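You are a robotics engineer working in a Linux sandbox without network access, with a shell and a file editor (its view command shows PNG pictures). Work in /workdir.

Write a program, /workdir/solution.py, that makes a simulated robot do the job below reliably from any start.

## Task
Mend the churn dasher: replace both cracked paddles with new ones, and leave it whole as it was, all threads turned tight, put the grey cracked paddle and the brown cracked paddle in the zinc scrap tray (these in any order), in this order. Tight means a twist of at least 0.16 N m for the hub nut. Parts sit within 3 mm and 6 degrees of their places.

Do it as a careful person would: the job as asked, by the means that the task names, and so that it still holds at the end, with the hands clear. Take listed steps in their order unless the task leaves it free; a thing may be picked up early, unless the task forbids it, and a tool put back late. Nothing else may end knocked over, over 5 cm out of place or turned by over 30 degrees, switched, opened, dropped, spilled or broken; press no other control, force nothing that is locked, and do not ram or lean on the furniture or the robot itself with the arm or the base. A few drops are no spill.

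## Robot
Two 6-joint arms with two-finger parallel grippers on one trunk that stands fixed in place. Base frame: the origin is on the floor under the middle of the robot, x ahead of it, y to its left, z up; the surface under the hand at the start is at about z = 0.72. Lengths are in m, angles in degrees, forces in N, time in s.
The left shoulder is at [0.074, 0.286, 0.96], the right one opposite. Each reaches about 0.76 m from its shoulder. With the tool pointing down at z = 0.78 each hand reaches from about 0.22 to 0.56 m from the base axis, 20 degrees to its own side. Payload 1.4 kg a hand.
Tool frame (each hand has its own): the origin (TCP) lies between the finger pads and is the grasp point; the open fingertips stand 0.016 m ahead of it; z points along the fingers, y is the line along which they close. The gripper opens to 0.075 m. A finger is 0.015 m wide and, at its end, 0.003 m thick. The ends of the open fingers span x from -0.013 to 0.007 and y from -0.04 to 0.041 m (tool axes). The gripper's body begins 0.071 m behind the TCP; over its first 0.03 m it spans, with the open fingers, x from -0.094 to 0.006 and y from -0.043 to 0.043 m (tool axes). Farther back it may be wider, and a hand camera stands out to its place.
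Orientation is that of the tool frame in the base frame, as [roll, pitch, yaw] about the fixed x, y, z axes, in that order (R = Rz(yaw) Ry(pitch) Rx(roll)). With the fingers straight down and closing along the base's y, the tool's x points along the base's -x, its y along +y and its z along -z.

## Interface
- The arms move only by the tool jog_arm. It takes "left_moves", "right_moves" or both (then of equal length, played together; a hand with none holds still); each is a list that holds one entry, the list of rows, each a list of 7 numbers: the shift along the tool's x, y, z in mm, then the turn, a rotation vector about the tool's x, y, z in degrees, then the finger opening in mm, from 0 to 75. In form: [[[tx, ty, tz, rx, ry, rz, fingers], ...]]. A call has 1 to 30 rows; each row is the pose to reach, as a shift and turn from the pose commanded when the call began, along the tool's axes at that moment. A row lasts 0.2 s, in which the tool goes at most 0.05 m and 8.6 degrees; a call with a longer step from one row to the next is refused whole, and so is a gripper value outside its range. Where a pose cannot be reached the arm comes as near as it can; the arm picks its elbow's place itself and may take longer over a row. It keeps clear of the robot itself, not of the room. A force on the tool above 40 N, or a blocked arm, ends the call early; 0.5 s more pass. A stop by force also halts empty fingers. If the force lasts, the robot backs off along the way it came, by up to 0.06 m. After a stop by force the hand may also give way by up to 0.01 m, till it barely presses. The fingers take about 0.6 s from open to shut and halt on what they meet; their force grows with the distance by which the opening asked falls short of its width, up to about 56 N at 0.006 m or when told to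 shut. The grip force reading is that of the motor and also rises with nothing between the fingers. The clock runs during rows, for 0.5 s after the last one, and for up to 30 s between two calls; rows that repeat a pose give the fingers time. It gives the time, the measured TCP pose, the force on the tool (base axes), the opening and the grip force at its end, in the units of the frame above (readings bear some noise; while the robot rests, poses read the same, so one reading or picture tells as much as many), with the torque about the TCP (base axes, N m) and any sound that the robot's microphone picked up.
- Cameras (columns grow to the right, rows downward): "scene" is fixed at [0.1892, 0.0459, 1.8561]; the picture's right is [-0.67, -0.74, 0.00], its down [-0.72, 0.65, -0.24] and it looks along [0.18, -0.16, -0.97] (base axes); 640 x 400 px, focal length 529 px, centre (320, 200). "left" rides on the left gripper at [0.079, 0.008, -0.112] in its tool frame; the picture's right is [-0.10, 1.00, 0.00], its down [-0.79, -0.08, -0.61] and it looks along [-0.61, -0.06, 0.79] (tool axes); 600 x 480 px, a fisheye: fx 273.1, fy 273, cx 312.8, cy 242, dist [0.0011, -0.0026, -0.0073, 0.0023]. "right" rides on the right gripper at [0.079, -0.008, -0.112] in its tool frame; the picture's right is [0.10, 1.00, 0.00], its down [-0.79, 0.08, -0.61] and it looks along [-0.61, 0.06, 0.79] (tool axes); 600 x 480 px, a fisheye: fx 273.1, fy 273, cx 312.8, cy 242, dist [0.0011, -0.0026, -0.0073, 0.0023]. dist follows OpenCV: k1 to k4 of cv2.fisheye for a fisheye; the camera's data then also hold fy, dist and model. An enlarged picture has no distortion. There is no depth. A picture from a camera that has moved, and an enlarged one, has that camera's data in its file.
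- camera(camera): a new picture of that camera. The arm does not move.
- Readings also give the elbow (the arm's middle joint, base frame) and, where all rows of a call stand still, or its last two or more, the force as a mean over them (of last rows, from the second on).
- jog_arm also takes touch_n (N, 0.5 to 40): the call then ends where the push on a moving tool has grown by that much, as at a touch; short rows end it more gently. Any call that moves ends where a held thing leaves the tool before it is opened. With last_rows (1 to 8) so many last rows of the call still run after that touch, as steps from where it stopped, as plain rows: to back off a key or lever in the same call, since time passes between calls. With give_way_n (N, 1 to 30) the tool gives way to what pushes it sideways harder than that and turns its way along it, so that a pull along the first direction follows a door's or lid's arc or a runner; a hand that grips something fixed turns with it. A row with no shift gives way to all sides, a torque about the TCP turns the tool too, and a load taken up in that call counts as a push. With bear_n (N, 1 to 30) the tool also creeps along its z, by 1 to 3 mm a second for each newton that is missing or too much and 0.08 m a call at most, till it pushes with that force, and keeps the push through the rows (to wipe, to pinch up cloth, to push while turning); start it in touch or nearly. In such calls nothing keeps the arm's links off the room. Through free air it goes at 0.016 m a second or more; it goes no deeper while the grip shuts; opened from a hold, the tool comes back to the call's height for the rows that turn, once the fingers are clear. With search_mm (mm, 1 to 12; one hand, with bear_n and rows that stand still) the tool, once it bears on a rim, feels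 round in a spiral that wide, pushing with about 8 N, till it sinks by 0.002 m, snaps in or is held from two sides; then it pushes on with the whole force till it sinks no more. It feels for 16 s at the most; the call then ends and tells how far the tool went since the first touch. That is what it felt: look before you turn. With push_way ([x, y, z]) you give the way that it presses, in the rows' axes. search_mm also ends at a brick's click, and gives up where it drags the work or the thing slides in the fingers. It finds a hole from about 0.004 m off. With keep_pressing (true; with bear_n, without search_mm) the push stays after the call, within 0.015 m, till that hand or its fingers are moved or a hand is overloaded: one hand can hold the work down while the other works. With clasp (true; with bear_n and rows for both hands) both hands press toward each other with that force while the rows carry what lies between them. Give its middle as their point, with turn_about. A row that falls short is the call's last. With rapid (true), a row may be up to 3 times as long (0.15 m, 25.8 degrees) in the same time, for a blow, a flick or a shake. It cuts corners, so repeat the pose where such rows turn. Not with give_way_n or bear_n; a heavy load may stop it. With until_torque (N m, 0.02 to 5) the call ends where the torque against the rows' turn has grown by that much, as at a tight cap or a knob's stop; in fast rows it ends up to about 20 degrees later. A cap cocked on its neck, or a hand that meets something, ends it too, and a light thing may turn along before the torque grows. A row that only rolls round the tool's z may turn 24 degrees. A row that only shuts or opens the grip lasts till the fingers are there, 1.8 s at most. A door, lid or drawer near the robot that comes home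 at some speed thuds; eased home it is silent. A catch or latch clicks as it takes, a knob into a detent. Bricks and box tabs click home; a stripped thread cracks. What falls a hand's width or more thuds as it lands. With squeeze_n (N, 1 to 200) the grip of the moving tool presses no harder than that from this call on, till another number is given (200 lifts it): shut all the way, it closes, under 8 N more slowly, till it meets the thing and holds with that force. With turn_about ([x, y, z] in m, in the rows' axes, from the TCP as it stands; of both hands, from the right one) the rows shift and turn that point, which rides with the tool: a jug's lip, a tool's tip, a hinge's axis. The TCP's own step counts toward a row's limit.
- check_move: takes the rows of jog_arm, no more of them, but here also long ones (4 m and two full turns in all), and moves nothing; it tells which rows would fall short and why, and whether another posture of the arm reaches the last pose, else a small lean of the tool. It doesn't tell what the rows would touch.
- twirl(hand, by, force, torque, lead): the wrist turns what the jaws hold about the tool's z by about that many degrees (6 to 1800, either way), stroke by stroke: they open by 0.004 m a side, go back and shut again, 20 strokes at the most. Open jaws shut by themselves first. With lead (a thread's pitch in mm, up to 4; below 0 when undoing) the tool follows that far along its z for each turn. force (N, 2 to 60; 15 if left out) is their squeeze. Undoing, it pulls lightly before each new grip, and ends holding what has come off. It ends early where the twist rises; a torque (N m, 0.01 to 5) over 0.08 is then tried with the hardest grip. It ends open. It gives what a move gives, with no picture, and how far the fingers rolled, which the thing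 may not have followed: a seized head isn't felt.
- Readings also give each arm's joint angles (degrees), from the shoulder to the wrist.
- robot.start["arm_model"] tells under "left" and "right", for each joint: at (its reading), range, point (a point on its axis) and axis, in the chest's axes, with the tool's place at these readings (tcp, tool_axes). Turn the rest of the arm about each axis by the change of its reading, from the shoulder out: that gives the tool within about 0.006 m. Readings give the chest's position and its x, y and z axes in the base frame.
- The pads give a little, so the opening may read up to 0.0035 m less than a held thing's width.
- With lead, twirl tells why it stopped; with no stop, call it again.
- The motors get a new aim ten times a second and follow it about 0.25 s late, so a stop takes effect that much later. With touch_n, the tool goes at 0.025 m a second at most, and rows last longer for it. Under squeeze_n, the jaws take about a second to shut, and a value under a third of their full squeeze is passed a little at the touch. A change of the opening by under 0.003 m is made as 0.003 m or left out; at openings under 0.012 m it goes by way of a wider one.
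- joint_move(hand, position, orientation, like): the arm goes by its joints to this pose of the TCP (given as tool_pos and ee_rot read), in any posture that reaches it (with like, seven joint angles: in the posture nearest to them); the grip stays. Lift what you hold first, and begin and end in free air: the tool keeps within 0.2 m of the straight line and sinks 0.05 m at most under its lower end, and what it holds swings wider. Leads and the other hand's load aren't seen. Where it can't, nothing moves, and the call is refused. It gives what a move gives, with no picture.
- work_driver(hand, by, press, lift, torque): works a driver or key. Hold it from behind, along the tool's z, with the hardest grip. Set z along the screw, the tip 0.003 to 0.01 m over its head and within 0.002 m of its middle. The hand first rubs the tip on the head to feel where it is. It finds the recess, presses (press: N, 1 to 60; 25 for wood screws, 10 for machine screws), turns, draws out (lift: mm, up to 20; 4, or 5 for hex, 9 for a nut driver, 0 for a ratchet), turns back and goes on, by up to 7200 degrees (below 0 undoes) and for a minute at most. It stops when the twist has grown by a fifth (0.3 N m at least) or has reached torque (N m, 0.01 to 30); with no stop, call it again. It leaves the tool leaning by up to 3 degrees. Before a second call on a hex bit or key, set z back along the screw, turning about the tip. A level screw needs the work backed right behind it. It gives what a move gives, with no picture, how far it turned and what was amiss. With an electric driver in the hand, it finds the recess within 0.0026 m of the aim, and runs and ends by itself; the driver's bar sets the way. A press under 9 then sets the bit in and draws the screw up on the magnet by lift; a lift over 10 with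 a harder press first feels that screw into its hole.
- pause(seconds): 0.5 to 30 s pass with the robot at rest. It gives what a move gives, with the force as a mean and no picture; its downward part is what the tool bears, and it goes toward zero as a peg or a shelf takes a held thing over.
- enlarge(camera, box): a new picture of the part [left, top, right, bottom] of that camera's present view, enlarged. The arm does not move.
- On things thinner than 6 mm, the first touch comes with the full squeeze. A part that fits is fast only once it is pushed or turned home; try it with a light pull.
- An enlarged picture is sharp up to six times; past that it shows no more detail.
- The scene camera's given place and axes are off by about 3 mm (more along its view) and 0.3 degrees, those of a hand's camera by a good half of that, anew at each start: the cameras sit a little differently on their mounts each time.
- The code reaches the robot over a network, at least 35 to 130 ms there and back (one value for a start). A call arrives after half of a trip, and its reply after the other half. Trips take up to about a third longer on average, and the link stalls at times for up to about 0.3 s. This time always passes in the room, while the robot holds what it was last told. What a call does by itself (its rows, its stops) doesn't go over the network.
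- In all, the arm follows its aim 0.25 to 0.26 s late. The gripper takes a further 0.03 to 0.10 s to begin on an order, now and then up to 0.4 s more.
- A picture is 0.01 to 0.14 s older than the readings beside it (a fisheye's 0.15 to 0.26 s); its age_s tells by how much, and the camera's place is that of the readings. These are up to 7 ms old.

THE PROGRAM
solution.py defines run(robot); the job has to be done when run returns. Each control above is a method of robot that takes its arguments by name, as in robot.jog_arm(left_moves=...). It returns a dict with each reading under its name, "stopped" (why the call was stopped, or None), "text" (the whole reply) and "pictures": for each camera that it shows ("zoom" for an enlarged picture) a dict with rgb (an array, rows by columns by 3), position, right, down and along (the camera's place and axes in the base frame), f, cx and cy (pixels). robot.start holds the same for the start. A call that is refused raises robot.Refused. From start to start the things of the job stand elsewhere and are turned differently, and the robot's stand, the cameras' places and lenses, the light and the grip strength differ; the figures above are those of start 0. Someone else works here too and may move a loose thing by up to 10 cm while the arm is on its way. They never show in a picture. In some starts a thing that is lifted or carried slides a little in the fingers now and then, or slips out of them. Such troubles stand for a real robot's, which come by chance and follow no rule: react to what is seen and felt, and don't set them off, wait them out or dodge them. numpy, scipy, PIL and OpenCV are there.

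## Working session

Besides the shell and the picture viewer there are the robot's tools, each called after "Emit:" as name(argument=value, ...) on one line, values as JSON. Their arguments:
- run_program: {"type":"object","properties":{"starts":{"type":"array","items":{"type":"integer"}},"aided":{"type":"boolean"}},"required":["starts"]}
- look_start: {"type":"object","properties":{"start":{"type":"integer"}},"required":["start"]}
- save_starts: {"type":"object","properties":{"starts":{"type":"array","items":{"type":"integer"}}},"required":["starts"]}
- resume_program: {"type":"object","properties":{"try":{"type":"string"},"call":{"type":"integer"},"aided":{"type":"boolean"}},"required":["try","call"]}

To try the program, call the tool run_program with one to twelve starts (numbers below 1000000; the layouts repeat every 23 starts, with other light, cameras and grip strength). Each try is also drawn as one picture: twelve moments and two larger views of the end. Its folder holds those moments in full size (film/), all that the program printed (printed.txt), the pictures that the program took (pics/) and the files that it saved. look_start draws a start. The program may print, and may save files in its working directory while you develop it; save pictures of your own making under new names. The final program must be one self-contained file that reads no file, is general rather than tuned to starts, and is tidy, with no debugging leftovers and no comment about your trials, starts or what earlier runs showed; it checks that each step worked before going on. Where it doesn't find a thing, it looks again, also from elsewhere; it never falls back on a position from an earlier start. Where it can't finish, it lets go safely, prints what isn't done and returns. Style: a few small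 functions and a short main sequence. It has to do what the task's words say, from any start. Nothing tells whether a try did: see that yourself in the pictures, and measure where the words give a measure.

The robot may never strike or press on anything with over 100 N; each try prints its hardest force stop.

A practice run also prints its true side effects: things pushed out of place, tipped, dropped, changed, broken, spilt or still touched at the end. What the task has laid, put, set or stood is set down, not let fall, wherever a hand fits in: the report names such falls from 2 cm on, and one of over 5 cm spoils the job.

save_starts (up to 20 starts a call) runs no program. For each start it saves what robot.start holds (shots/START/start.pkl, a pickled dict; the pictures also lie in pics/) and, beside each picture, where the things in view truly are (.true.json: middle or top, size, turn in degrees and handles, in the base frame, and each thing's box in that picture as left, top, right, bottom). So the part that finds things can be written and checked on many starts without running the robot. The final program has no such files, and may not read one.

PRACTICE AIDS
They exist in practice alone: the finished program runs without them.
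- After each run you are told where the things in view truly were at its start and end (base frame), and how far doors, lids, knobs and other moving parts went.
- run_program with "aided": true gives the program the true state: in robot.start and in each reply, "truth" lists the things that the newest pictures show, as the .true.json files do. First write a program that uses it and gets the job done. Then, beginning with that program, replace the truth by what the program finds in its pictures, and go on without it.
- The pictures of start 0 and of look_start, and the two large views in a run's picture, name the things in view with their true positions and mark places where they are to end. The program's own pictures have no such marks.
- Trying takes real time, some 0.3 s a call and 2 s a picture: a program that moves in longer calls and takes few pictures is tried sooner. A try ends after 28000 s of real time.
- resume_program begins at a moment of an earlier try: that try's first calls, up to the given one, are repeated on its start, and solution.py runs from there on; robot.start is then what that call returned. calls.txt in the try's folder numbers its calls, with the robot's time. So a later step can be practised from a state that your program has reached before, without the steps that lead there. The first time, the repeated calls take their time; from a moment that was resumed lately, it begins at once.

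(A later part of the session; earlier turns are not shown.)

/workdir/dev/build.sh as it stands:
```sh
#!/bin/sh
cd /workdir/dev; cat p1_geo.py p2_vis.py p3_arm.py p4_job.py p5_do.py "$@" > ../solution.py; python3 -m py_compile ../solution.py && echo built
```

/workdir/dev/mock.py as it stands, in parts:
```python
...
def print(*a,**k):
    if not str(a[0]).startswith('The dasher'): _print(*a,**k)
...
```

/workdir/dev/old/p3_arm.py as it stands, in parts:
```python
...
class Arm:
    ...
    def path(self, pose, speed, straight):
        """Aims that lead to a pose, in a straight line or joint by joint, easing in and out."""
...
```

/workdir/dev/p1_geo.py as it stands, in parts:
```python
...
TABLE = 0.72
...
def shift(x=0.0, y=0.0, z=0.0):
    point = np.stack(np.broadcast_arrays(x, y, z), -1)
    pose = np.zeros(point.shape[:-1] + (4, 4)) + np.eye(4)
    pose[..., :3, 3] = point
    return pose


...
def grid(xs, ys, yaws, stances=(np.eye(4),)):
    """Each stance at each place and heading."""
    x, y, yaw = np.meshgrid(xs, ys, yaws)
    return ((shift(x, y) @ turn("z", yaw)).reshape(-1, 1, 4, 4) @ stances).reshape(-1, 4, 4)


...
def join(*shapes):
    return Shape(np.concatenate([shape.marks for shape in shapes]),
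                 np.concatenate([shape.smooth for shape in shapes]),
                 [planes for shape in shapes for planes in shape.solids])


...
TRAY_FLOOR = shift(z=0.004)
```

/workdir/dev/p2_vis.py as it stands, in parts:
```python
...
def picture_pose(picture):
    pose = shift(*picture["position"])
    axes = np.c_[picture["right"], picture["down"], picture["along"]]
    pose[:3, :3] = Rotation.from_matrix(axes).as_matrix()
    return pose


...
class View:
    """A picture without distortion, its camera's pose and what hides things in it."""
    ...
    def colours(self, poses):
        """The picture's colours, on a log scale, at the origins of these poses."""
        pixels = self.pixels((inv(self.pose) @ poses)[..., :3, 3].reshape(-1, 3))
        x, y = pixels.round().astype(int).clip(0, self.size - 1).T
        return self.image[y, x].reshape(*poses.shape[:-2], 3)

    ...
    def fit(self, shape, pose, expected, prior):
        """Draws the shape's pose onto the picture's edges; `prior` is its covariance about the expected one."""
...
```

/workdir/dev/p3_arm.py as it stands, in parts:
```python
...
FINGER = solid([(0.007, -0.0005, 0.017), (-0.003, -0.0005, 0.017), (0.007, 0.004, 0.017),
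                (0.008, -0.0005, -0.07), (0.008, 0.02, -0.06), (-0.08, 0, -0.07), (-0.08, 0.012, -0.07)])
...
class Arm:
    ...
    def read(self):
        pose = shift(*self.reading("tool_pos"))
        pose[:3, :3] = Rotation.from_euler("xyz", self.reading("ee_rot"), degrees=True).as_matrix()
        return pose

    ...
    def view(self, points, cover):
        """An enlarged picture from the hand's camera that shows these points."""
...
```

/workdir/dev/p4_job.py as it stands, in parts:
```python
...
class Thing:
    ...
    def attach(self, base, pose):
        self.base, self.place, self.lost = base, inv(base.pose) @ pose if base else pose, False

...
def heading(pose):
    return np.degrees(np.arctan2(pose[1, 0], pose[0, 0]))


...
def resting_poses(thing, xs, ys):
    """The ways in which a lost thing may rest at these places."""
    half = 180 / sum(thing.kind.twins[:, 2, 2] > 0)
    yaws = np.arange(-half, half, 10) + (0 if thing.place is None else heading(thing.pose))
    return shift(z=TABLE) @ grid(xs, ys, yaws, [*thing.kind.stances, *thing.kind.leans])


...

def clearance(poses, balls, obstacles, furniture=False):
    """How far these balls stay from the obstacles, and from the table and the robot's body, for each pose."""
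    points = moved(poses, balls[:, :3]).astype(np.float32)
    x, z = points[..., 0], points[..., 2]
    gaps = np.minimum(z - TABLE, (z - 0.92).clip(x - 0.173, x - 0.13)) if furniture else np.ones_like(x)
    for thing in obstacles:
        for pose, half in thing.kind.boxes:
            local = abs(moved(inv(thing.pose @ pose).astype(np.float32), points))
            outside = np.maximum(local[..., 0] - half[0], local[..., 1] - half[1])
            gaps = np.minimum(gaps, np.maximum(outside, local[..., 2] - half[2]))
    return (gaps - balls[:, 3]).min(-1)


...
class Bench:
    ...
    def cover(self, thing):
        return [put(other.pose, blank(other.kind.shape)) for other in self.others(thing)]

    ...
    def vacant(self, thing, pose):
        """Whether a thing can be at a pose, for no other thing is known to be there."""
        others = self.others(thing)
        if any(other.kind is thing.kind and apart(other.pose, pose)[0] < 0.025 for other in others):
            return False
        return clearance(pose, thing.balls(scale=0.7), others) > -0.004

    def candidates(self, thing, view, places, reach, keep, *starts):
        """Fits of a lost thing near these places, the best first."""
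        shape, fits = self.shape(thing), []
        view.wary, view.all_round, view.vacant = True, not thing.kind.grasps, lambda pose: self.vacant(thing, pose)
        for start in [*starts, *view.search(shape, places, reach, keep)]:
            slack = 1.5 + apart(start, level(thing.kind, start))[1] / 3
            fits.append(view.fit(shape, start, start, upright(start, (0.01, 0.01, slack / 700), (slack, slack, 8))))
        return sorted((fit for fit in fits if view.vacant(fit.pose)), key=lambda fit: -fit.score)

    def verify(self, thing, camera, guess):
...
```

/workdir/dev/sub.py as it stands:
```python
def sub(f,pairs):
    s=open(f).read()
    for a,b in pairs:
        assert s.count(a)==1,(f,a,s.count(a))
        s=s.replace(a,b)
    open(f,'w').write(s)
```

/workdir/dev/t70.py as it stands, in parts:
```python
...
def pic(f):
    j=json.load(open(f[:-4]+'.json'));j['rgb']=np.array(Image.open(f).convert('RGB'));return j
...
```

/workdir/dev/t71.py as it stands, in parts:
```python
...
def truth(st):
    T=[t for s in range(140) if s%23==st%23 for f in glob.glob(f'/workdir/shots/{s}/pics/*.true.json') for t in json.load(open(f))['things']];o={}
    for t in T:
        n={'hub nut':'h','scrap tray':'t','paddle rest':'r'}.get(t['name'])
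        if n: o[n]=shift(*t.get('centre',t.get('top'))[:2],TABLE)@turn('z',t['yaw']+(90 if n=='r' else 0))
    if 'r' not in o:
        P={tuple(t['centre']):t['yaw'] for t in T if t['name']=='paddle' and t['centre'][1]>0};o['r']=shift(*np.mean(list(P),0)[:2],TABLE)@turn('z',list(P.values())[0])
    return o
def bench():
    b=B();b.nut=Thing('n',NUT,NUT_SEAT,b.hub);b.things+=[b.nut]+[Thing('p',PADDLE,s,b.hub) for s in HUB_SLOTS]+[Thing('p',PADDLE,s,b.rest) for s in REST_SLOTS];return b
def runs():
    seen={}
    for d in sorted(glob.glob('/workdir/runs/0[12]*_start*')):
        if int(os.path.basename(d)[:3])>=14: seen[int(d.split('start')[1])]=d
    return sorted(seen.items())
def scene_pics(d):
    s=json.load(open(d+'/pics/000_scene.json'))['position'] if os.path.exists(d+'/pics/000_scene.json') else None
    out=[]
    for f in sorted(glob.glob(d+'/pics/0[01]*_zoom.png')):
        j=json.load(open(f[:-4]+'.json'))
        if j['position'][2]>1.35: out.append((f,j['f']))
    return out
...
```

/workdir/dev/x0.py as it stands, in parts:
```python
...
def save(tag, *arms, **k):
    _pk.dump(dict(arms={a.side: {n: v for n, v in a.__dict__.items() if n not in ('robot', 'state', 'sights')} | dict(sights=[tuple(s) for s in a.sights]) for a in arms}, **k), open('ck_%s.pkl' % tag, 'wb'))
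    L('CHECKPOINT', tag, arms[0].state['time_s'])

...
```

View /workdir/v/a.png

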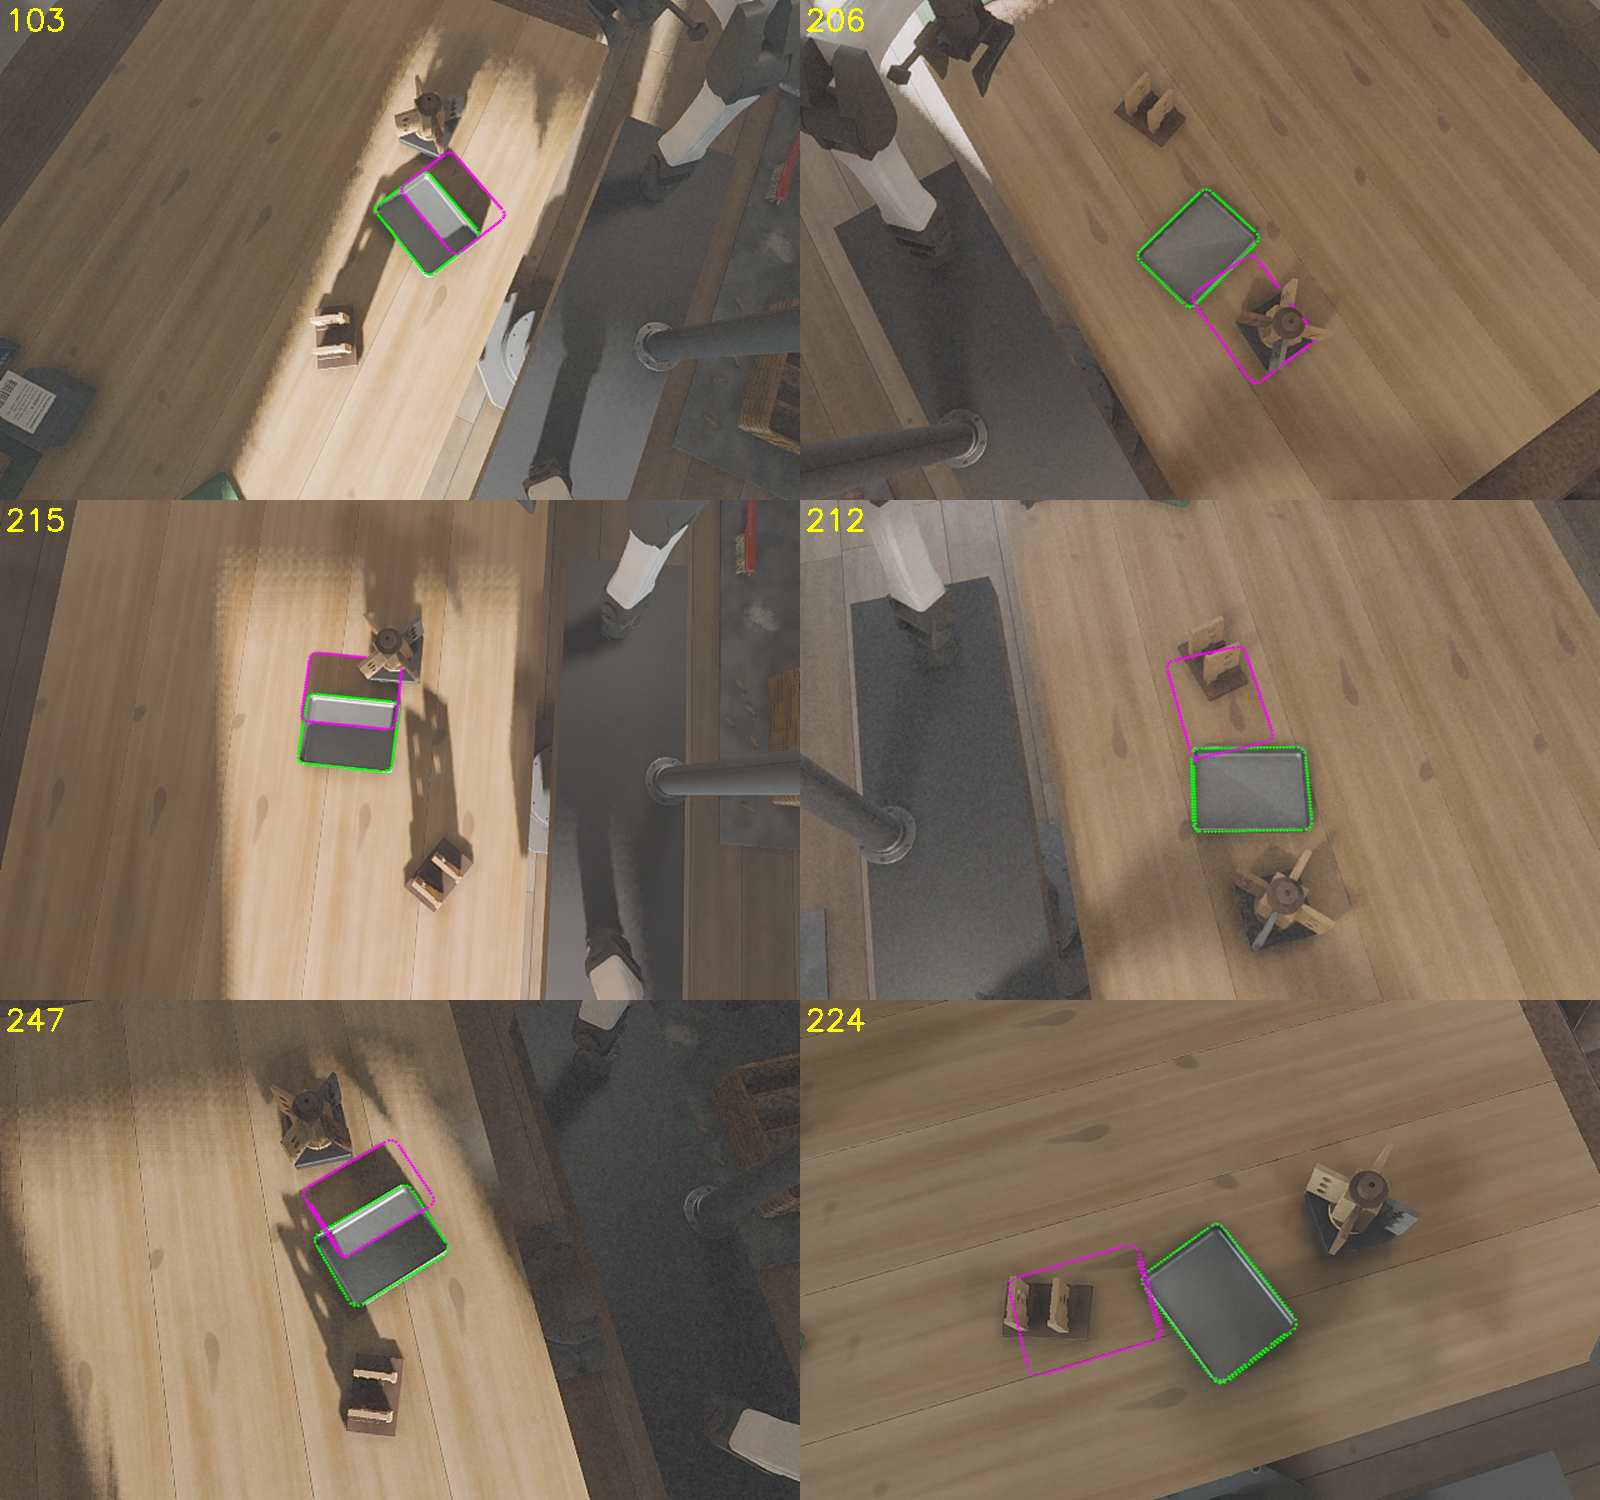

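```bash
cd /workdir/dev; cp old/v11/p2_vis.py old/v11/p4_job.py . ; cat > t73.py <<'E'
exec(open('t71.py').read().split("if __name__=='__main__':\n  k=")[0])
G=TRAY_FLOOR@grid(np.linspace(-.08,.08,7),np.linspace(-.055,.055,5),0)
rows=[]
for st,d in runs():
    P=scene_pics(d)
    if not P: continue
    T=truth(st);p=pic(P[0][0]);v=View(p,picture_pose(p),FINGER)
    c=v.colours(T['t']@G);s=np.ptp(c,axis=-1);w=c[:,0]-c[:,2]
    tab=shift(z=TABLE)@grid(np.arange(.3,.75,.02),np.arange(-.45,.45,.02),0)
    tab=tab[np.min([norm((tab-T[k])[:,:2,3],axis=1) for k in T],0)>.14]
    c=v.colours(tab);s2=np.ptp(c,axis=-1)
    rows.append([st,*np.percentile(s,[50,90]),np.median(w),*np.percentile(s2,[2,10,50])])
rows=np.array(rows)
print('start, tray sat 50/90, warmth, table sat 2/10/50')
print(np.percentile(rows,[0,5,50,95,100],axis=0).round(2))
print(rows[np.argsort(-rows[:,1])[:6]].round(2));print(rows[np.argsort(rows[:,5])[:6]].round(2))
print('least gap',np.sort(rows[:,5]-rows[:,2])[:6], np.sort(rows[:,1]/rows[:,6])[-6:], np.sort(rows[:,5]/rows[:,6])[:6])
E
OMP_NUM_THREADS=1 python3 t73.py
```

```text
start, tray sat 50/90, warmth, table sat 2/10/50
[[  0.     0.02   0.03  -0.1    0.16   0.19   0.38]
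 [  9.     0.03   0.05  -0.01   0.3    0.4    0.48]
 [213.     0.08   0.11   0.08   0.48   0.51   0.58]
 [258.     0.2    0.21   0.2    0.6    0.63   0.7 ]
 [263.     0.29   0.3    0.29   0.66   0.69   0.75]]
[[135.     0.29   0.3    0.29   0.56   0.61   0.74]
 [  7.     0.22   0.24   0.22   0.63   0.68   0.75]
 [228.     0.21   0.25   0.21   0.66   0.69   0.74]
 [240.     0.2    0.23   0.2    0.59   0.63   0.68]
 [111.     0.2    0.21   0.2    0.66   0.69   0.74]
 [ 44.     0.2    0.23   0.2    0.63   0.65   0.71]]
[[217.     0.05   0.1   -0.01   0.16   0.19   0.38]
 [107.     0.1    0.19  -0.1    0.24   0.31   0.39]
 [103.     0.09   0.12   0.09   0.31   0.34   0.49]
 [129.     0.07   0.09   0.07   0.31   0.37   0.54]
 [239.     0.02   0.03   0.     0.36   0.39   0.46]
 [211.     0.09   0.12   0.09   0.35   0.4    0.52]]
least gap [0.095 0.113 0.223 0.277 0.278 0.293] [0.279 0.282 0.292 0.293 0.295 0.388] [0.504 0.686 0.695 0.732 0.768 0.774]
```

```bash
cd /workdir; cat > dev/sheet.py <<'E'
import sys,glob,json,os
from PIL import Image, ImageDraw
d,a,b=sys.argv[1],int(sys.argv[2]),int(sys.argv[3])
calls=[l.split() for l in open(f'/workdir/runs/{d}/calls.txt')]
T=[float(c[1]) for c in calls if c[-1]=='enlarge']
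fs=sorted(glob.glob(f'/workdir/runs/{d}/pics/*_zoom.png'),key=lambda f:int(os.path.basename(f).split('_')[0]))
assert len(T)==len(fs),(len(T),len(fs))
sel=[(t,f) for t,f in zip(T,fs) if a<=t<=b];S=320;C=5
W=Image.new('RGB',(C*S,-(-len(sel)//C)*S))
for i,(t,f) in enumerate(sel):
    im=Image.open(f).convert('RGB');im.thumbnail((S,S));im=im.point(lambda v:int(255*(v/255)**.65))
    ImageDraw.Draw(im).text((4,4),f"{os.path.basename(f)[:3]} {t:.0f}s",fill='cyan');W.paste(im,(S*(i%C),S*(i//C)))
W.save(sys.argv[4] if len(sys.argv)>4 else '/workdir/v/a.png')
E
python3 dev/sheet.py 027_start257 240 460 v/b.png; sed -n 128,165p runs/027_start257/calls.txt | tr '\n' ';'
```

```text
128 251.4 s jog_arm;129 252.2 s jog_arm;130 253.8 s jog_arm;131 254.8 s jog_arm;132 256.6 s jog_arm;133 257.6 s pause;134 257.7 s enlarge;135 262.0 s jog_arm;136 263.1 s pause;137 263.2 s enlarge;138 265.2 s jog_arm;139 267.2 s jog_arm;140 268.4 s joint_move;141 273.7 s jog_arm;142 274.5 s joint_move;143 279.3 s jog_arm;144 280.4 s pause;145 280.5 s enlarge;146 282.9 s jog_arm;147 284.1 s jog_arm;148 284.9 s jog_arm;149 285.9 s jog_arm;150 287.0 s jog_arm;151 288.2 s jog_arm;152 289.3 s pause;153 289.4 s enlarge;154 294.4 s jog_arm;155 299.2 s jog_arm;156 300.3 s pause;157 300.3 s enlarge;158 305.5 s jog_arm;159 306.3 s joint_move;160 307.2 s joint_move;161 311.9 s jog_arm;162 312.9 s pause;163 313.0 s enlarge;164 314.6 s jog_arm;165 315.8 s jog_arm;
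```

View /workdir/v/b.png

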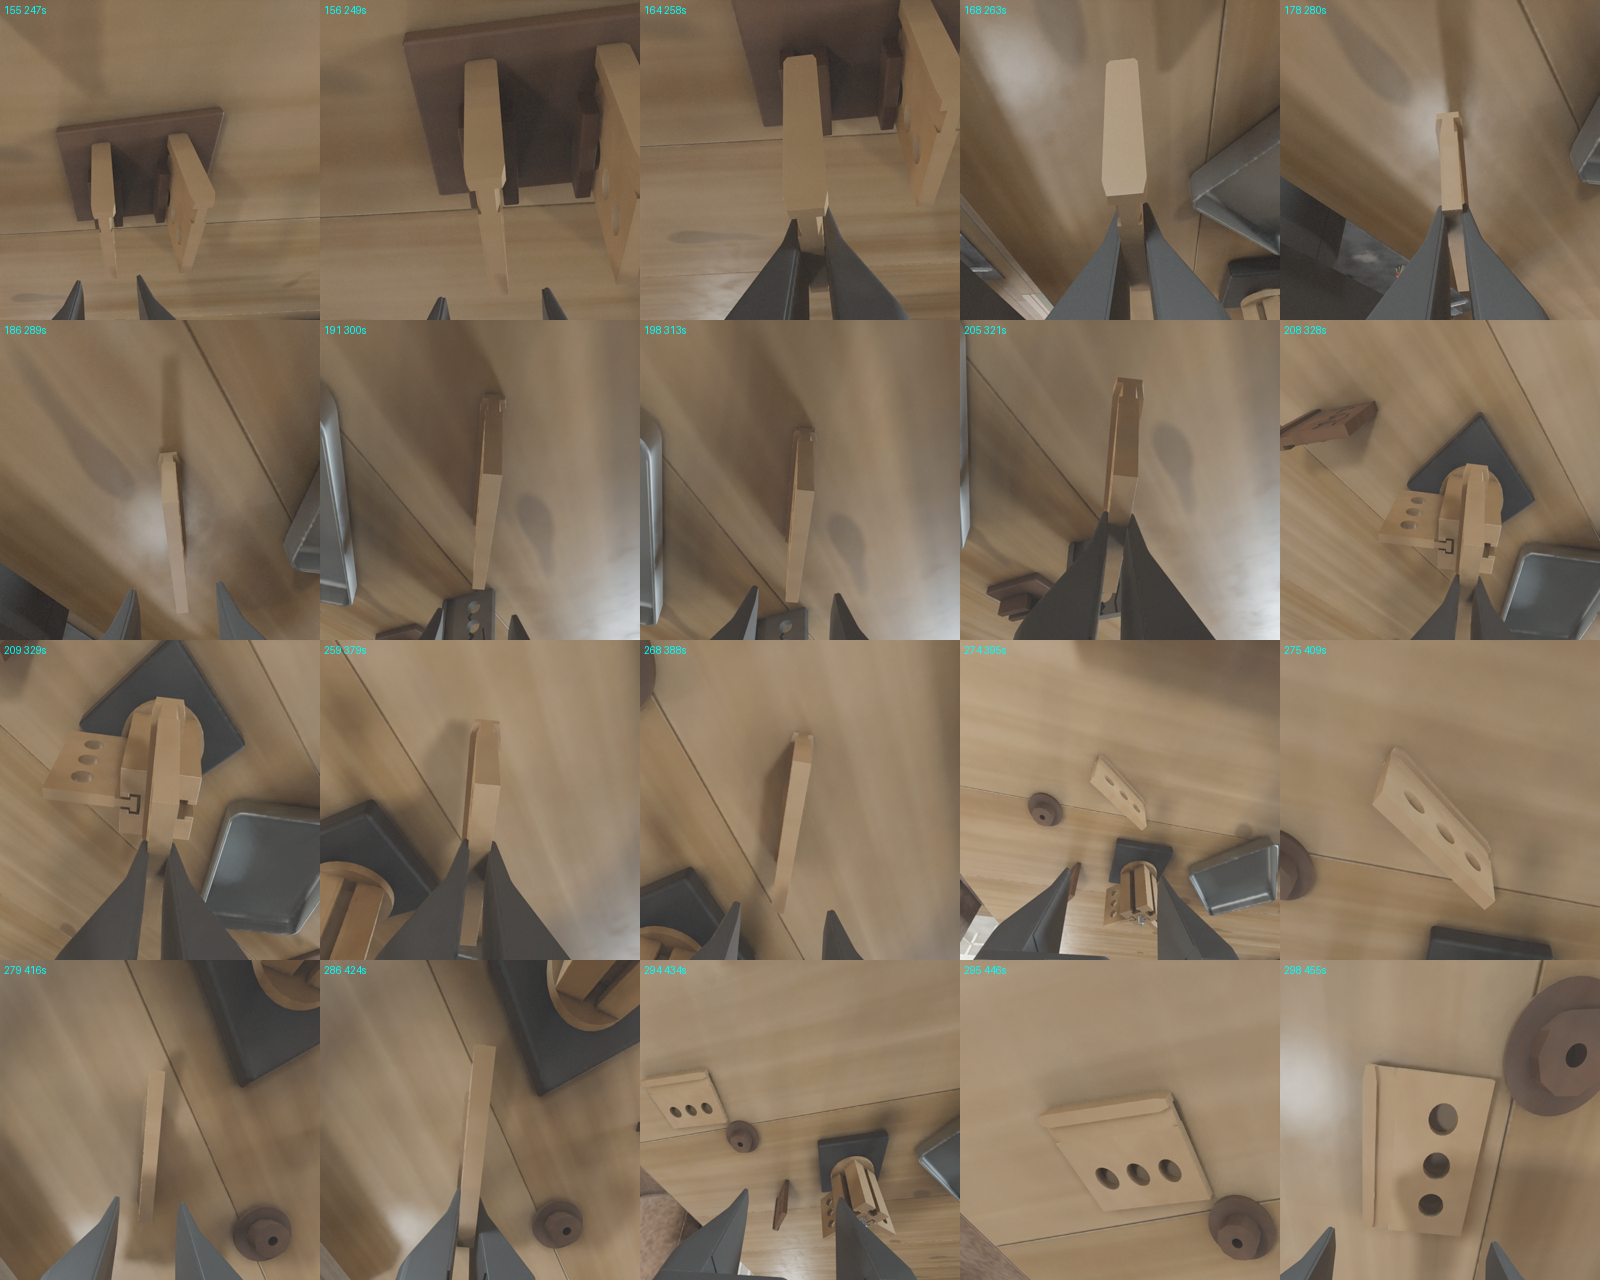

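```bash
cd /workdir/dev; python3 - <<'E'
from sub import sub
sub('p4_job.py',[
('''        return sorted((fit for fit in fits if view.vacant(fit.pose)), key=lambda fit: -fit.score)
''','''        fits = [fit for fit in fits if view.vacant(fit.pose)]
        return sorted(fits, key=lambda fit: (thing is self.tray) * floor_tint(view, fit.pose) - fit.score)
'''),
('''def clearance(poses, balls, obstacles, furniture=False):''','''def floor_tint(view, tray):
    """How far from grey the floor of a tray at this pose looks, which tells zinc from wood and its shadows."""
    floor = TRAY_FLOOR @ grid(np.linspace(-0.08, 0.08, 9), np.linspace(-0.055, 0.055, 7), 0)
    return np.ptp(view.colours(tray @ floor), axis=-1).mean()


def clearance(poses, balls, obstacles, furniture=False):'''),
])
E
cat > t74.py <<'E'
exec(open('t71.py').read().split("if __name__=='__main__':\n  k=")[0])
k=int(sys.argv[1]);xs,ys=np.arange(0.29, 0.75, 0.11), np.arange(-0.55, 0.6, 0.11)
for st,d in runs()[k::2]:
    P=scene_pics(d)
    if not P: continue
    T=truth(st);b=bench();th=b.tray;b.hub.attach(None,T['h'])
    p=pic(P[0][0]);v=View(p,picture_pose(p),join(FINGER,*b.cover(th)))
    C=b.candidates(th,v,resting_poses(th,xs,ys),.55*.11,8)
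    ok=lambda f:norm((f.pose-T['t'])[:2,3])<.03;m=lambda f:f.score-floor_tint(v,f.pose)
    t=max([m(f) for f in C if ok(f)],default=-9);fl=max([m(f) for f in C if not ok(f)],default=-9)
    dy=(heading(C[0].pose)-heading(T['t'])+90)%180-90
    print(f'{t-fl:.2f} {st} true {t:.2f} false {fl:.2f} first {norm((C[0].pose-T["t"])[:2,3])*1e3:.0f}mm {dy:.0f}deg n_true {sum(map(ok,C))}',flush=True)
E
export OMP_NUM_THREADS=1; (python3 t74.py 0 > o1.txt 2>&1 &); python3 t74.py 1 > o2.txt 2>&1; sleep 8; cat o1.txt o2.txt | sort -g | head -12; cat o1.txt o2.txt | wc -l;  cat o1.txt o2.txt | sort -k8 -g | tail -4; cat o1.txt o2.txt | sort -k11 -g | head -4
```

```text
0.10 215 true 0.47 false 0.37 first 2mm -1deg n_true 5
0.17 0 true 0.36 false 0.19 first 4mm -1deg n_true 4
0.20 201 true 0.49 false 0.30 first 5mm 1deg n_true 2
0.22 200 true 0.50 false 0.29 first 6mm -0deg n_true 2
0.27 205 true 0.51 false 0.24 first 4mm 0deg n_true 3
0.27 258 true 0.54 false 0.26 first 2mm -0deg n_true 2
0.30 247 true 0.63 false 0.33 first 3mm -1deg n_true 4
0.30 248 true 0.51 false 0.21 first 5mm -1deg n_true 5
0.31 209 true 0.48 false 0.17 first 6mm -2deg n_true 3
0.31 231 true 0.37 false 0.06 first 4mm -1deg n_true 4
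0.32 4 true 0.46 false 0.14 first 7mm -2deg n_true 5
0.33 216 true 0.59 false 0.26 first 2mm 0deg n_true 4
101
0.66 102 true 0.51 false -0.14 first 10mm 0deg n_true 4
0.66 100 true 0.49 false -0.16 first 11mm -1deg n_true 4
0.68 254 true 0.53 false -0.15 first 11mm -0deg n_true 2
0.45 16 true 0.57 false 0.12 first 13mm -0deg n_true 2
0.20 201 true 0.49 false 0.30 first 5mm 1deg n_true 2
0.22 200 true 0.50 false 0.29 first 6mm -0deg n_true 2
0.27 258 true 0.54 false 0.26 first 2mm -0deg n_true 2
0.33 256 true 0.43 false 0.10 first 3mm 0deg n_true 2
```

```bash
cd /workdir; python3 dev/sheet.py 027_start258 340 400 v/b.png; python3 dev/sheet.py 027_start259 185 240 v/c.png; python3 -c "
from PIL import Image
a,b=Image.open('v/b.png'),Image.open('v/c.png');W=Image.new('RGB',(1600,a.size[1]+b.size[1]+20),'red');W.paste(a,(0,0));W.paste(b,(0,a.size[1]+20));W.save('v/b.png')"; sed -n 200,216p runs/027_start258/calls.txt | tr '\n' ';'; echo; sed -n 92,108p runs/027_start259/calls.txt | tr '\n' ';'
```

```text
200 346.6 s jog_arm;201 347.5 s jog_arm;202 348.7 s jog_arm;203 350.0 s jog_arm;204 351.1 s pause;205 351.1 s enlarge;206 355.0 s jog_arm;207 361.2 s jog_arm;208 362.3 s pause;209 362.3 s enlarge;210 369.4 s jog_arm;211 370.2 s joint_move;212 371.0 s joint_move;213 377.2 s jog_arm;214 378.2 s pause;215 378.3 s enlarge;216 380.0 s jog_arm;
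92 193.8 s pause;93 193.9 s enlarge;94 196.0 s jog_arm;95 197.5 s jog_arm;96 198.3 s jog_arm;97 199.3 s jog_arm;98 200.6 s jog_arm;99 201.8 s jog_arm;100 202.9 s pause;101 203.1 s enlarge;102 206.1 s jog_arm;103 207.0 s joint_move;104 207.9 s joint_move;105 210.7 s jog_arm;106 211.9 s pause;107 212.0 s enlarge;108 232.0 s enlarge;
```

View /workdir/v/b.png

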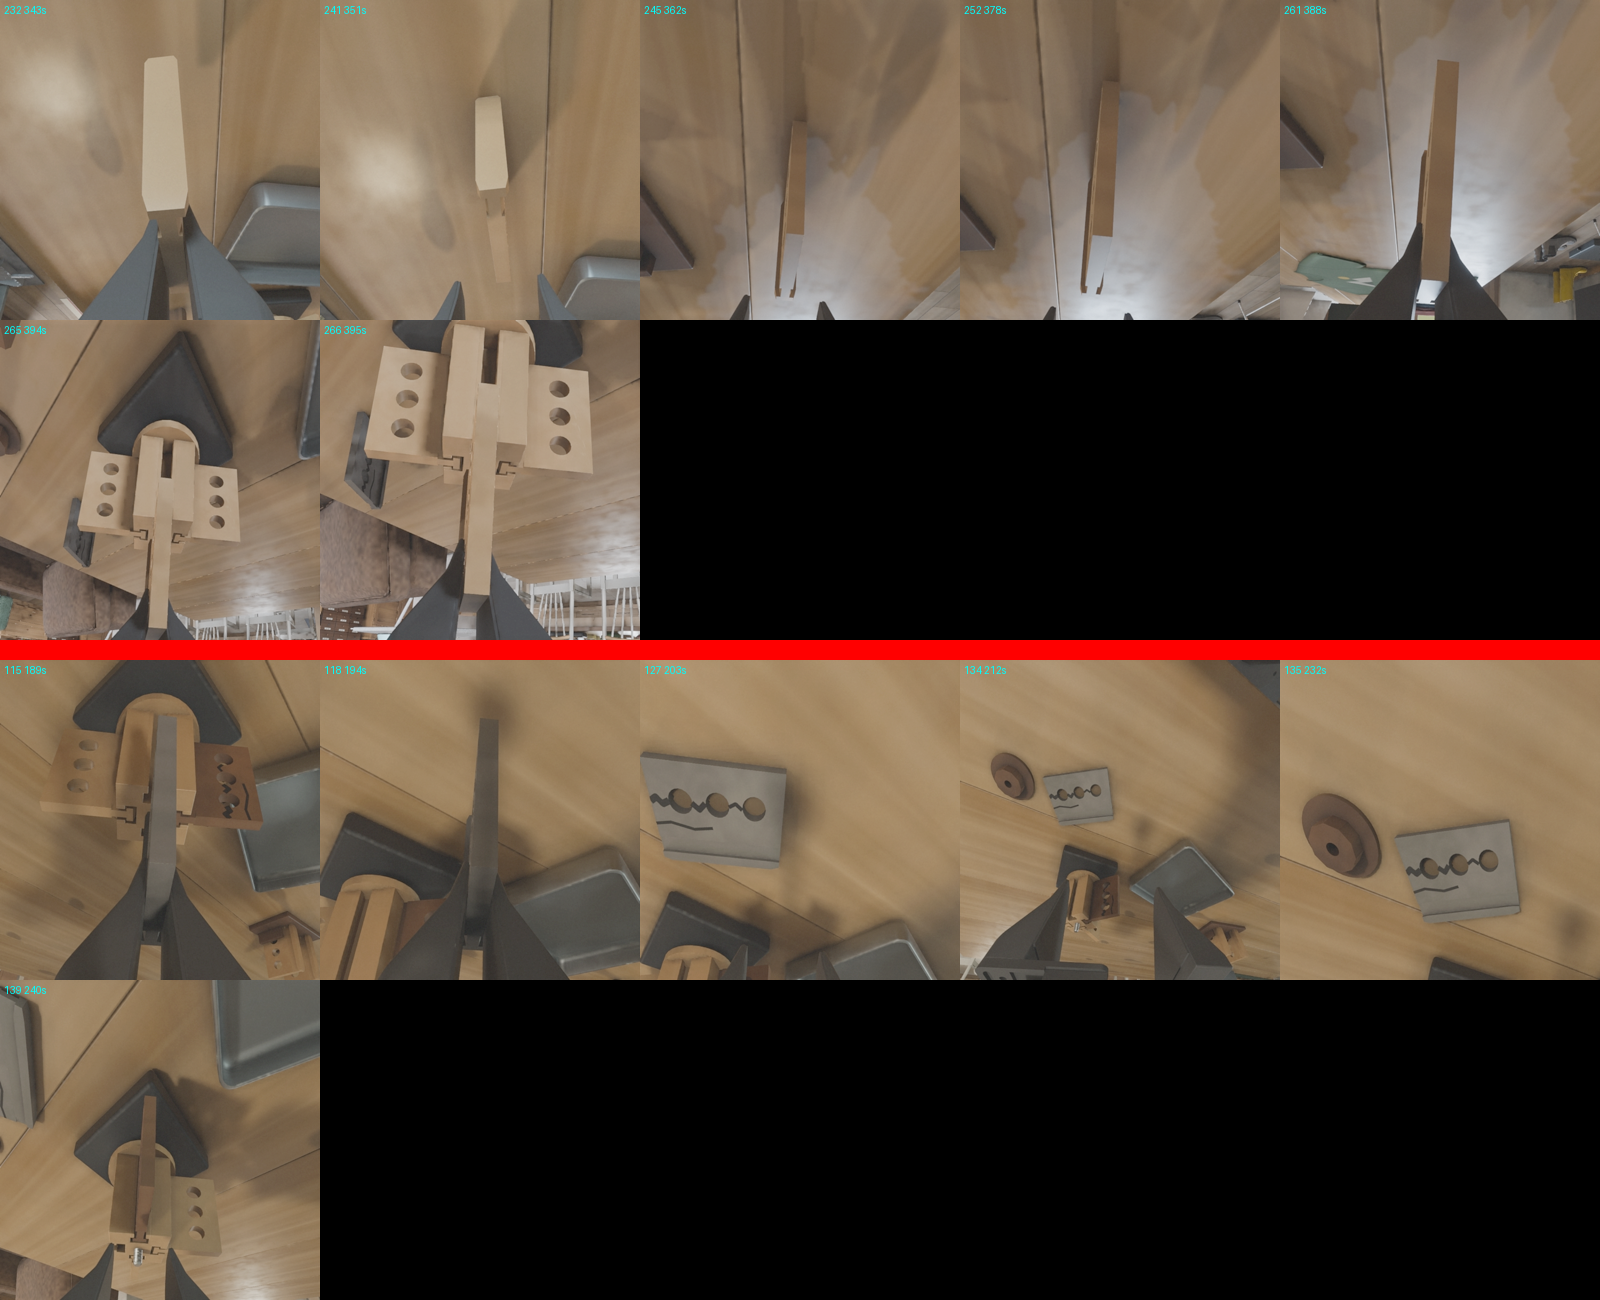

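```bash
cd /workdir/dev; OMP_NUM_THREADS=1 python3 t72.py 0 201 200 205 258 248 | sed 's/np.float64//g'
```

```text
0 [575 -13 720|0 0 56] [('[573 -17 720|1 0 55]', (0.46)), ('[573 -16 720|1 0 56]', (0.45)), ('[573 -16 720|1 0 56]', (0.44)), ('[573 -17 720|1 0 56]', (0.44)), ('[581 -48 720|0 1 -34]', (0.35))]
201 [484 -95 720|0 0 -160] [('[482 -90 719|0 -0 21]', (0.54)), ('[482 -90 720|-0 -0 20]', (0.54)), ('[495 -58 720|0 0 -69]', (0.43)), ('[388 -620 720|-0 1 -90]', (0.49)), ('[355 521 720|-0 1 1]', (0.45))]
200 [352 -76 720|0 0 -20] [('[349 -81 719|-0 2 -20]', (0.62)), ('[349 -81 719|-0 2 -21]', (0.61)), ('[336 -50 720|0 -0 70]', (0.48)), ('[304 -139 720|0 0 72]', (0.32)), ('[251 531 720|1 -0 -91]', (0.31))]
205 [477 80 720|0 0 -109] [('[480 83 719|-1 -1 71]', (0.58)), ('[480 83 719|-0 -1 71]', (0.57)), ('[496 53 720|0 -0 -19]', (0.42)), ('[488 101 720|0 0 68]', (0.19)), ('[692 -493 720|0 -1 -0]', (0.47))]
258 [521 -26 720|0 0 -14] [('[520 -25 720|-0 0 -14]', (0.59)), ('[520 -25 720|-0 0 -14]', (0.58)), ('[490 -54 720|0 0 78]', (0.43)), ('[541 -522 720|0 -0 -90]', (0.44)), ('[479 -522 721|1 -1 -90]', (0.45))]
248 [494 -6 720|0 0 104] [('[490 -9 719|-1 -0 -77]', (0.6)), ('[490 -8 719|-1 -0 -77]', (0.6)), ('[490 -9 719|-1 -0 -77]', (0.59)), ('[490 -8 719|-1 -0 -76]', (0.54)), ('[492 -8 719|-0 -0 -73]', (0.48))]
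```

View /workdir/v/a.png

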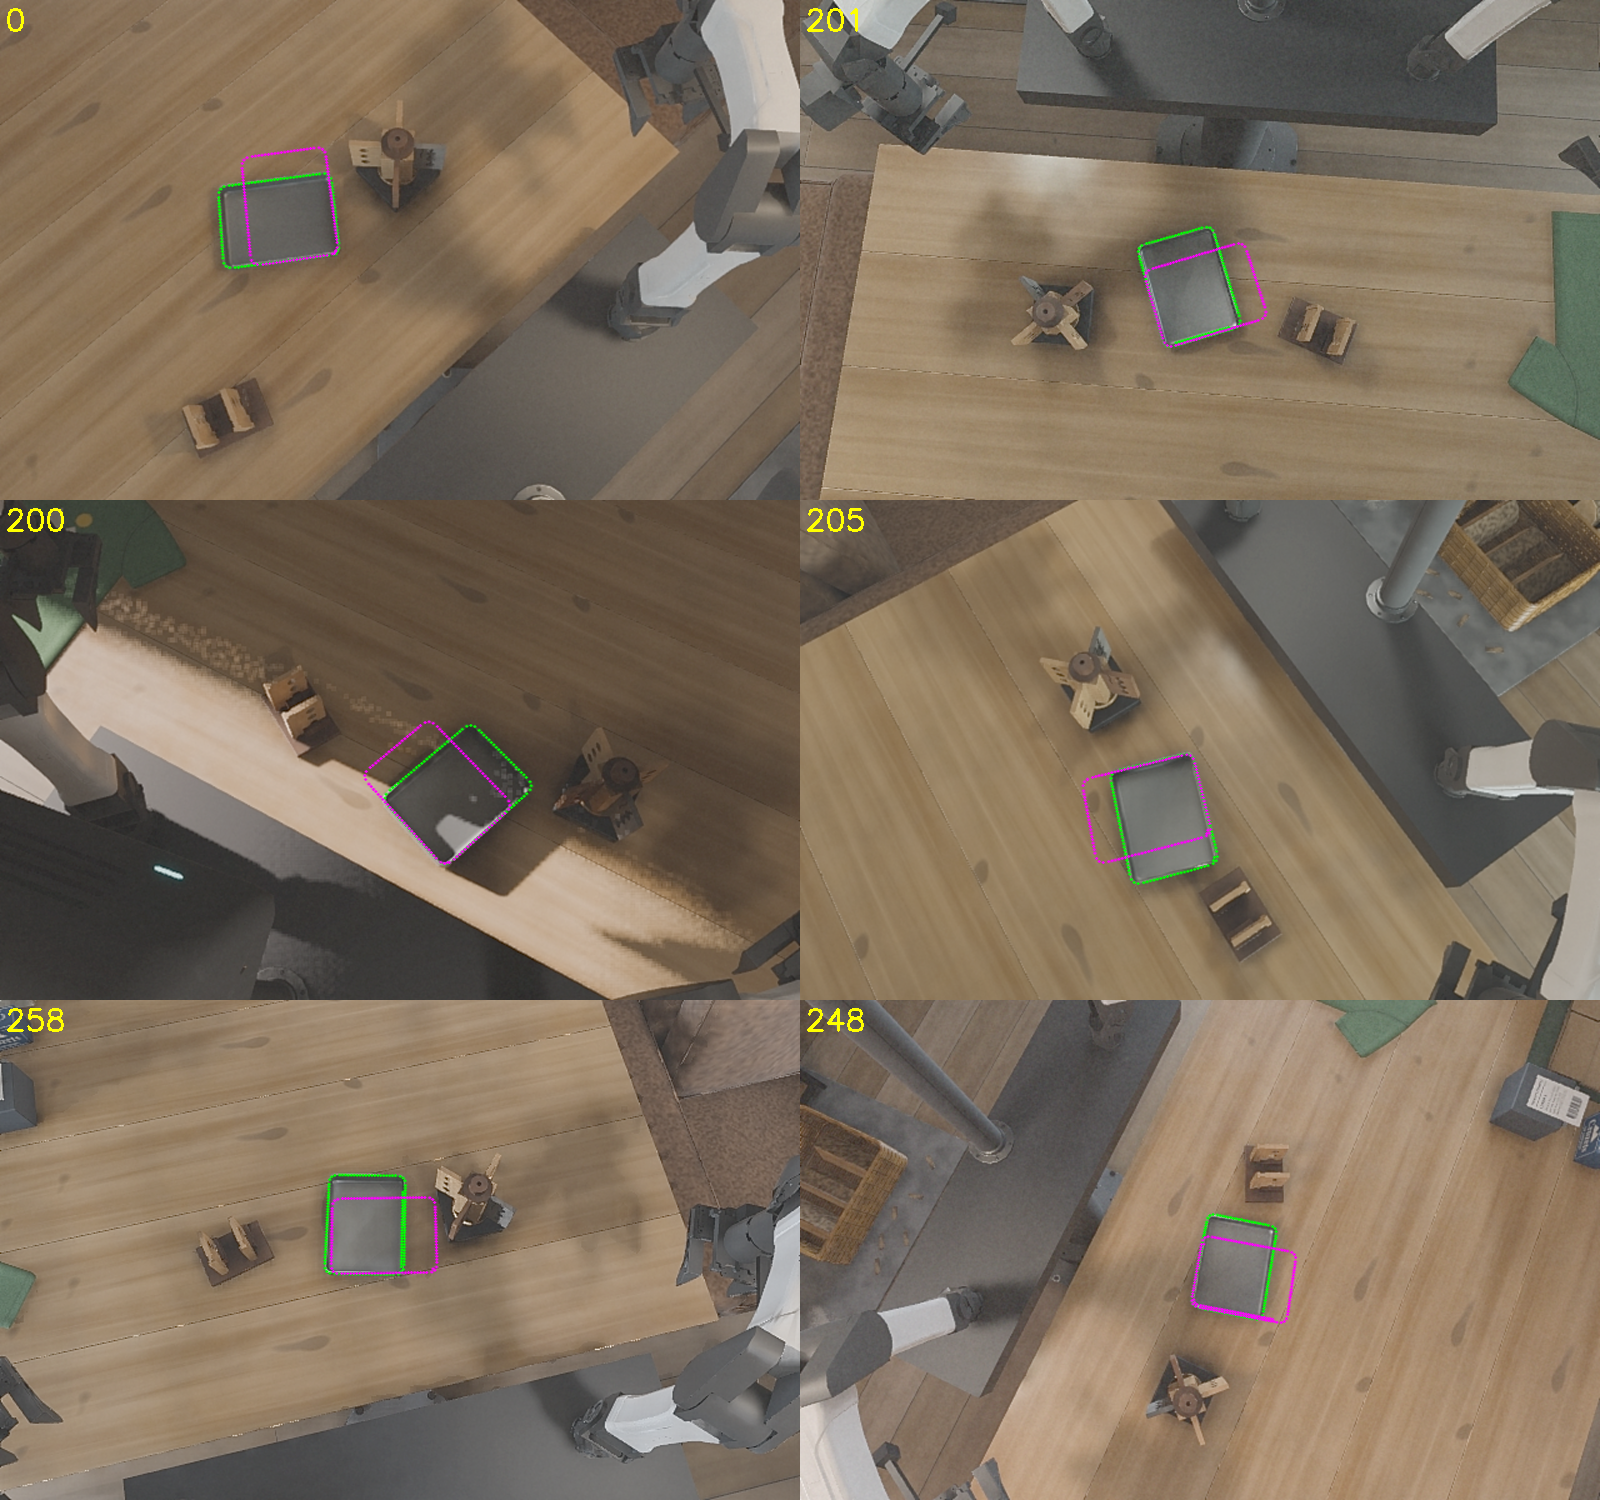

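```bash
cd /workdir/dev; cat > t75.py <<'E'
exec(open('t71.py').read().split("if __name__=='__main__':\n  k=")[0])
k=int(sys.argv[1]);xs,ys=np.arange(0.29, 0.75, 0.11), np.arange(-0.55, 0.6, 0.11)
_s=View.search;S=[]
def search(self,*a):
    S[:]=_s(self,*a);return list(S)
View.search=search
for st,d in runs()[k::2]:
    P=scene_pics(d)
    if not P: continue
    T=truth(st);b=bench();th=b.tray;b.hub.attach(None,T['h'])
    p=pic(P[0][0]);v=View(p,picture_pose(p),join(FINGER,*b.cover(th)))
    C=b.candidates(th,v,resting_poses(th,xs,ys),.55*.11,8)
    near=lambda p:norm((p-T['t'])[:2,3])<.03;ok=lambda f:near(f.pose);o=[]
    for w in 1,2,3:
        m=lambda f:f.score-w*floor_tint(v,f.pose)
        o.append(max([m(f) for f in C if ok(f)],default=-9)-max([m(f) for f in C if not ok(f)],default=-9))
    print(*np.round(o,2),st,'rank',[near(p) for p in S].index(True),flush=True)
E
export OMP_NUM_THREADS=1; (python3 t75.py 0 > o1.txt 2>&1 &); python3 t75.py 1 > o2.txt 2>&1; sleep 8; for k in 1 2 3; do cat o1.txt o2.txt | sort -g -k$k | head -4; echo; done; cat o1.txt o2.txt | awk '{print $6}' | sort | uniq -c
```

```text
0.1 0.2 0.27 215 rank 0
0.17 0.23 0.28 0 rank 0
0.2 0.28 0.37 201 rank 0
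0.22 0.29 0.37 200 rank 0

0.1 0.2 0.27 215 rank 0
0.17 0.23 0.28 0 rank 0
0.2 0.28 0.37 201 rank 0
0.22 0.29 0.37 200 rank 0

0.1 0.2 0.27 215 rank 0
0.17 0.23 0.28 0 rank 0
0.2 0.28 0.37 201 rank 0
0.22 0.29 0.37 200 rank 0

    101 0
```

```bash
cd /workdir/dev; python3 - <<'E'
from sub import sub
sub('p4_job.py',[('(thing is self.tray) * floor_tint(view, fit.pose) - fit.score','2 * (thing is self.tray) * floor_tint(view, fit.pose) - fit.score')])
E
cat rec.py; cd ../runs; for d in 02[2-6]_start*; do if grep -q -i slipped $d/printed.txt; then echo "$d: $(grep -v '^The dasher' $d/printed.txt | cut -c1-110 | tr '\n' ';')"; fi; done
```

```text
import pickle as _pk, traceback as _tb
MAX_TROUBLES, MAX_TIME, STOP_AT = 8, 1300, None
class _Abort(Exception): pass
def _strip(r):
    r = dict(r)
    if r.get('pictures'): r['pictures'] = {n: dict(p, rgb=p['rgb'].shape) for n, p in r['pictures'].items()}
    return r
class _Rec:
    def __init__(s, robot):
        s._r, s.start, s.Refused, s.log, s.t, s.troubles = robot, robot.start, robot.Refused, [('start', {}, _strip(robot.start))], 0, 0
    def __getattr__(s, name):
        def call(**k):
            if s.t > MAX_TIME or s.troubles > MAX_TROUBLES or (STOP_AT and len(s.log) > STOP_AT): raise _Abort()
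            try: r = getattr(s._r, name)(**k)
            except s.Refused as e:
                s.log.append((name, k, str(e))); print('REFUSED', str(e)[:200]); s.troubles += 1; raise
            s.log.append((name, k, _strip(r))); s.t = r.get('time_s', s.t)
            return r
        return call
_run = run
def run(robot):
    rec = _Rec(robot)
    def note(self, *a):
        Exception.__init__(self, *a); rec.troubles += 1; print('!', len(rec.log), round(rec.t), *a)
    Trouble.__init__ = note
    try: _run(rec)
    except _Abort: print('aborted')
    except Exception: print(_tb.format_exc()[-600:])
    print('calls', len(rec.log), 't', rec.t)
    _pk.dump(rec.log, open('rec.pkl', 'wb'))
022_start51: ! 93 181 a part slipped out of the right hand;calls 375 t 618.3;
023_start222: ! 134 236 a part slipped out of the left hand;! 254 403 the fingers missed the hub nut;! 260 412 the hub nut is not where it was;! 374 618 no hand can move the brown paddle to its place;! 374 618 no hand can move the brown paddle to its place;! 374 618 no hand can move the brown paddle to its place;! 374 618 no hand can move the brown paddle to its place;! 374 618 no hand can move the brown paddle to its place;! 374 618 no hand can move the brown paddle to its place;! 374 618 no hand can move the brown paddle to its place;! 374 618 no hand can move the brown paddle to its place;! 374 618 no hand can move the brown paddle to its place;! 374 618 no hand can move the brown paddle to its place;! 374 618 no hand can move the brown paddle to its place;! 374 618 no hand can move the brown paddle to its place;! 374 618 no hand can move the brown paddle to its place;Stopped, as no hand can move the brown paddle to its place. Not done: put the brown paddle in the tray; put th;aborted;calls 374 t 618.0;
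023_start223: ! 110 202 a part slipped out of the right hand;! 330 559 the brown paddle is not where it was;! 382 676 the brown paddle is not where it was;! 467 849 the grey paddle is not where it was;! 554 1014 the grey paddle is nowhere to be seen;! 610 1140 the grey paddle is not where it was;! 628 1180 no hand can move the grey paddle to its place;! 628 1180 no hand can move the grey paddle to its place;! 628 1180 no hand can move the grey paddle to its place;! 628 1180 no hand can move the grey paddle to its place;! 628 1180 no hand can move the grey paddle to its place;! 628 1180 no hand can move the grey paddle to its place;! 628 1180 no hand can move the grey paddle to its place;! 628 1180 no hand can move the grey paddle to its place;! 628 1180 no hand can move the grey paddle to its place;! 628 1180 no hand can move the grey paddle to its place;Stopped, as no hand can move the grey paddle to its place. Not done: put the grey paddle in the tray;aborted;calls 628 t 1179.7;
023_start224: ! 203 339 a part slipped out of the left hand;! 367 629 the grey paddle is not where it was;calls 426 t 731.7;
024_start224: ! 131 247 a part slipped out of the right hand;! 351 615 the right hand met something;calls 401 t 683.9;
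025_start208: ! 68 151 a part slipped out of the right hand;calls 358 t 615.0;
026_start240: ! 188 332 a part slipped out of the left hand;calls 358 t 642.6;
026_start243: ! 140 268 a part slipped out of the left hand;calls 423 t 779.5;
026_start252: ! 220 372 the new paddle is not where it was;! 240 412 a part slipped out of the left hand;! 437 743 the fingers missed the grey paddle;calls 486 t 816.4;
```

```bash
cd /workdir/dev; ./build.sh rec.py; awk 'length>120' p?_*.py | wc -l
```

```text
built
0
```

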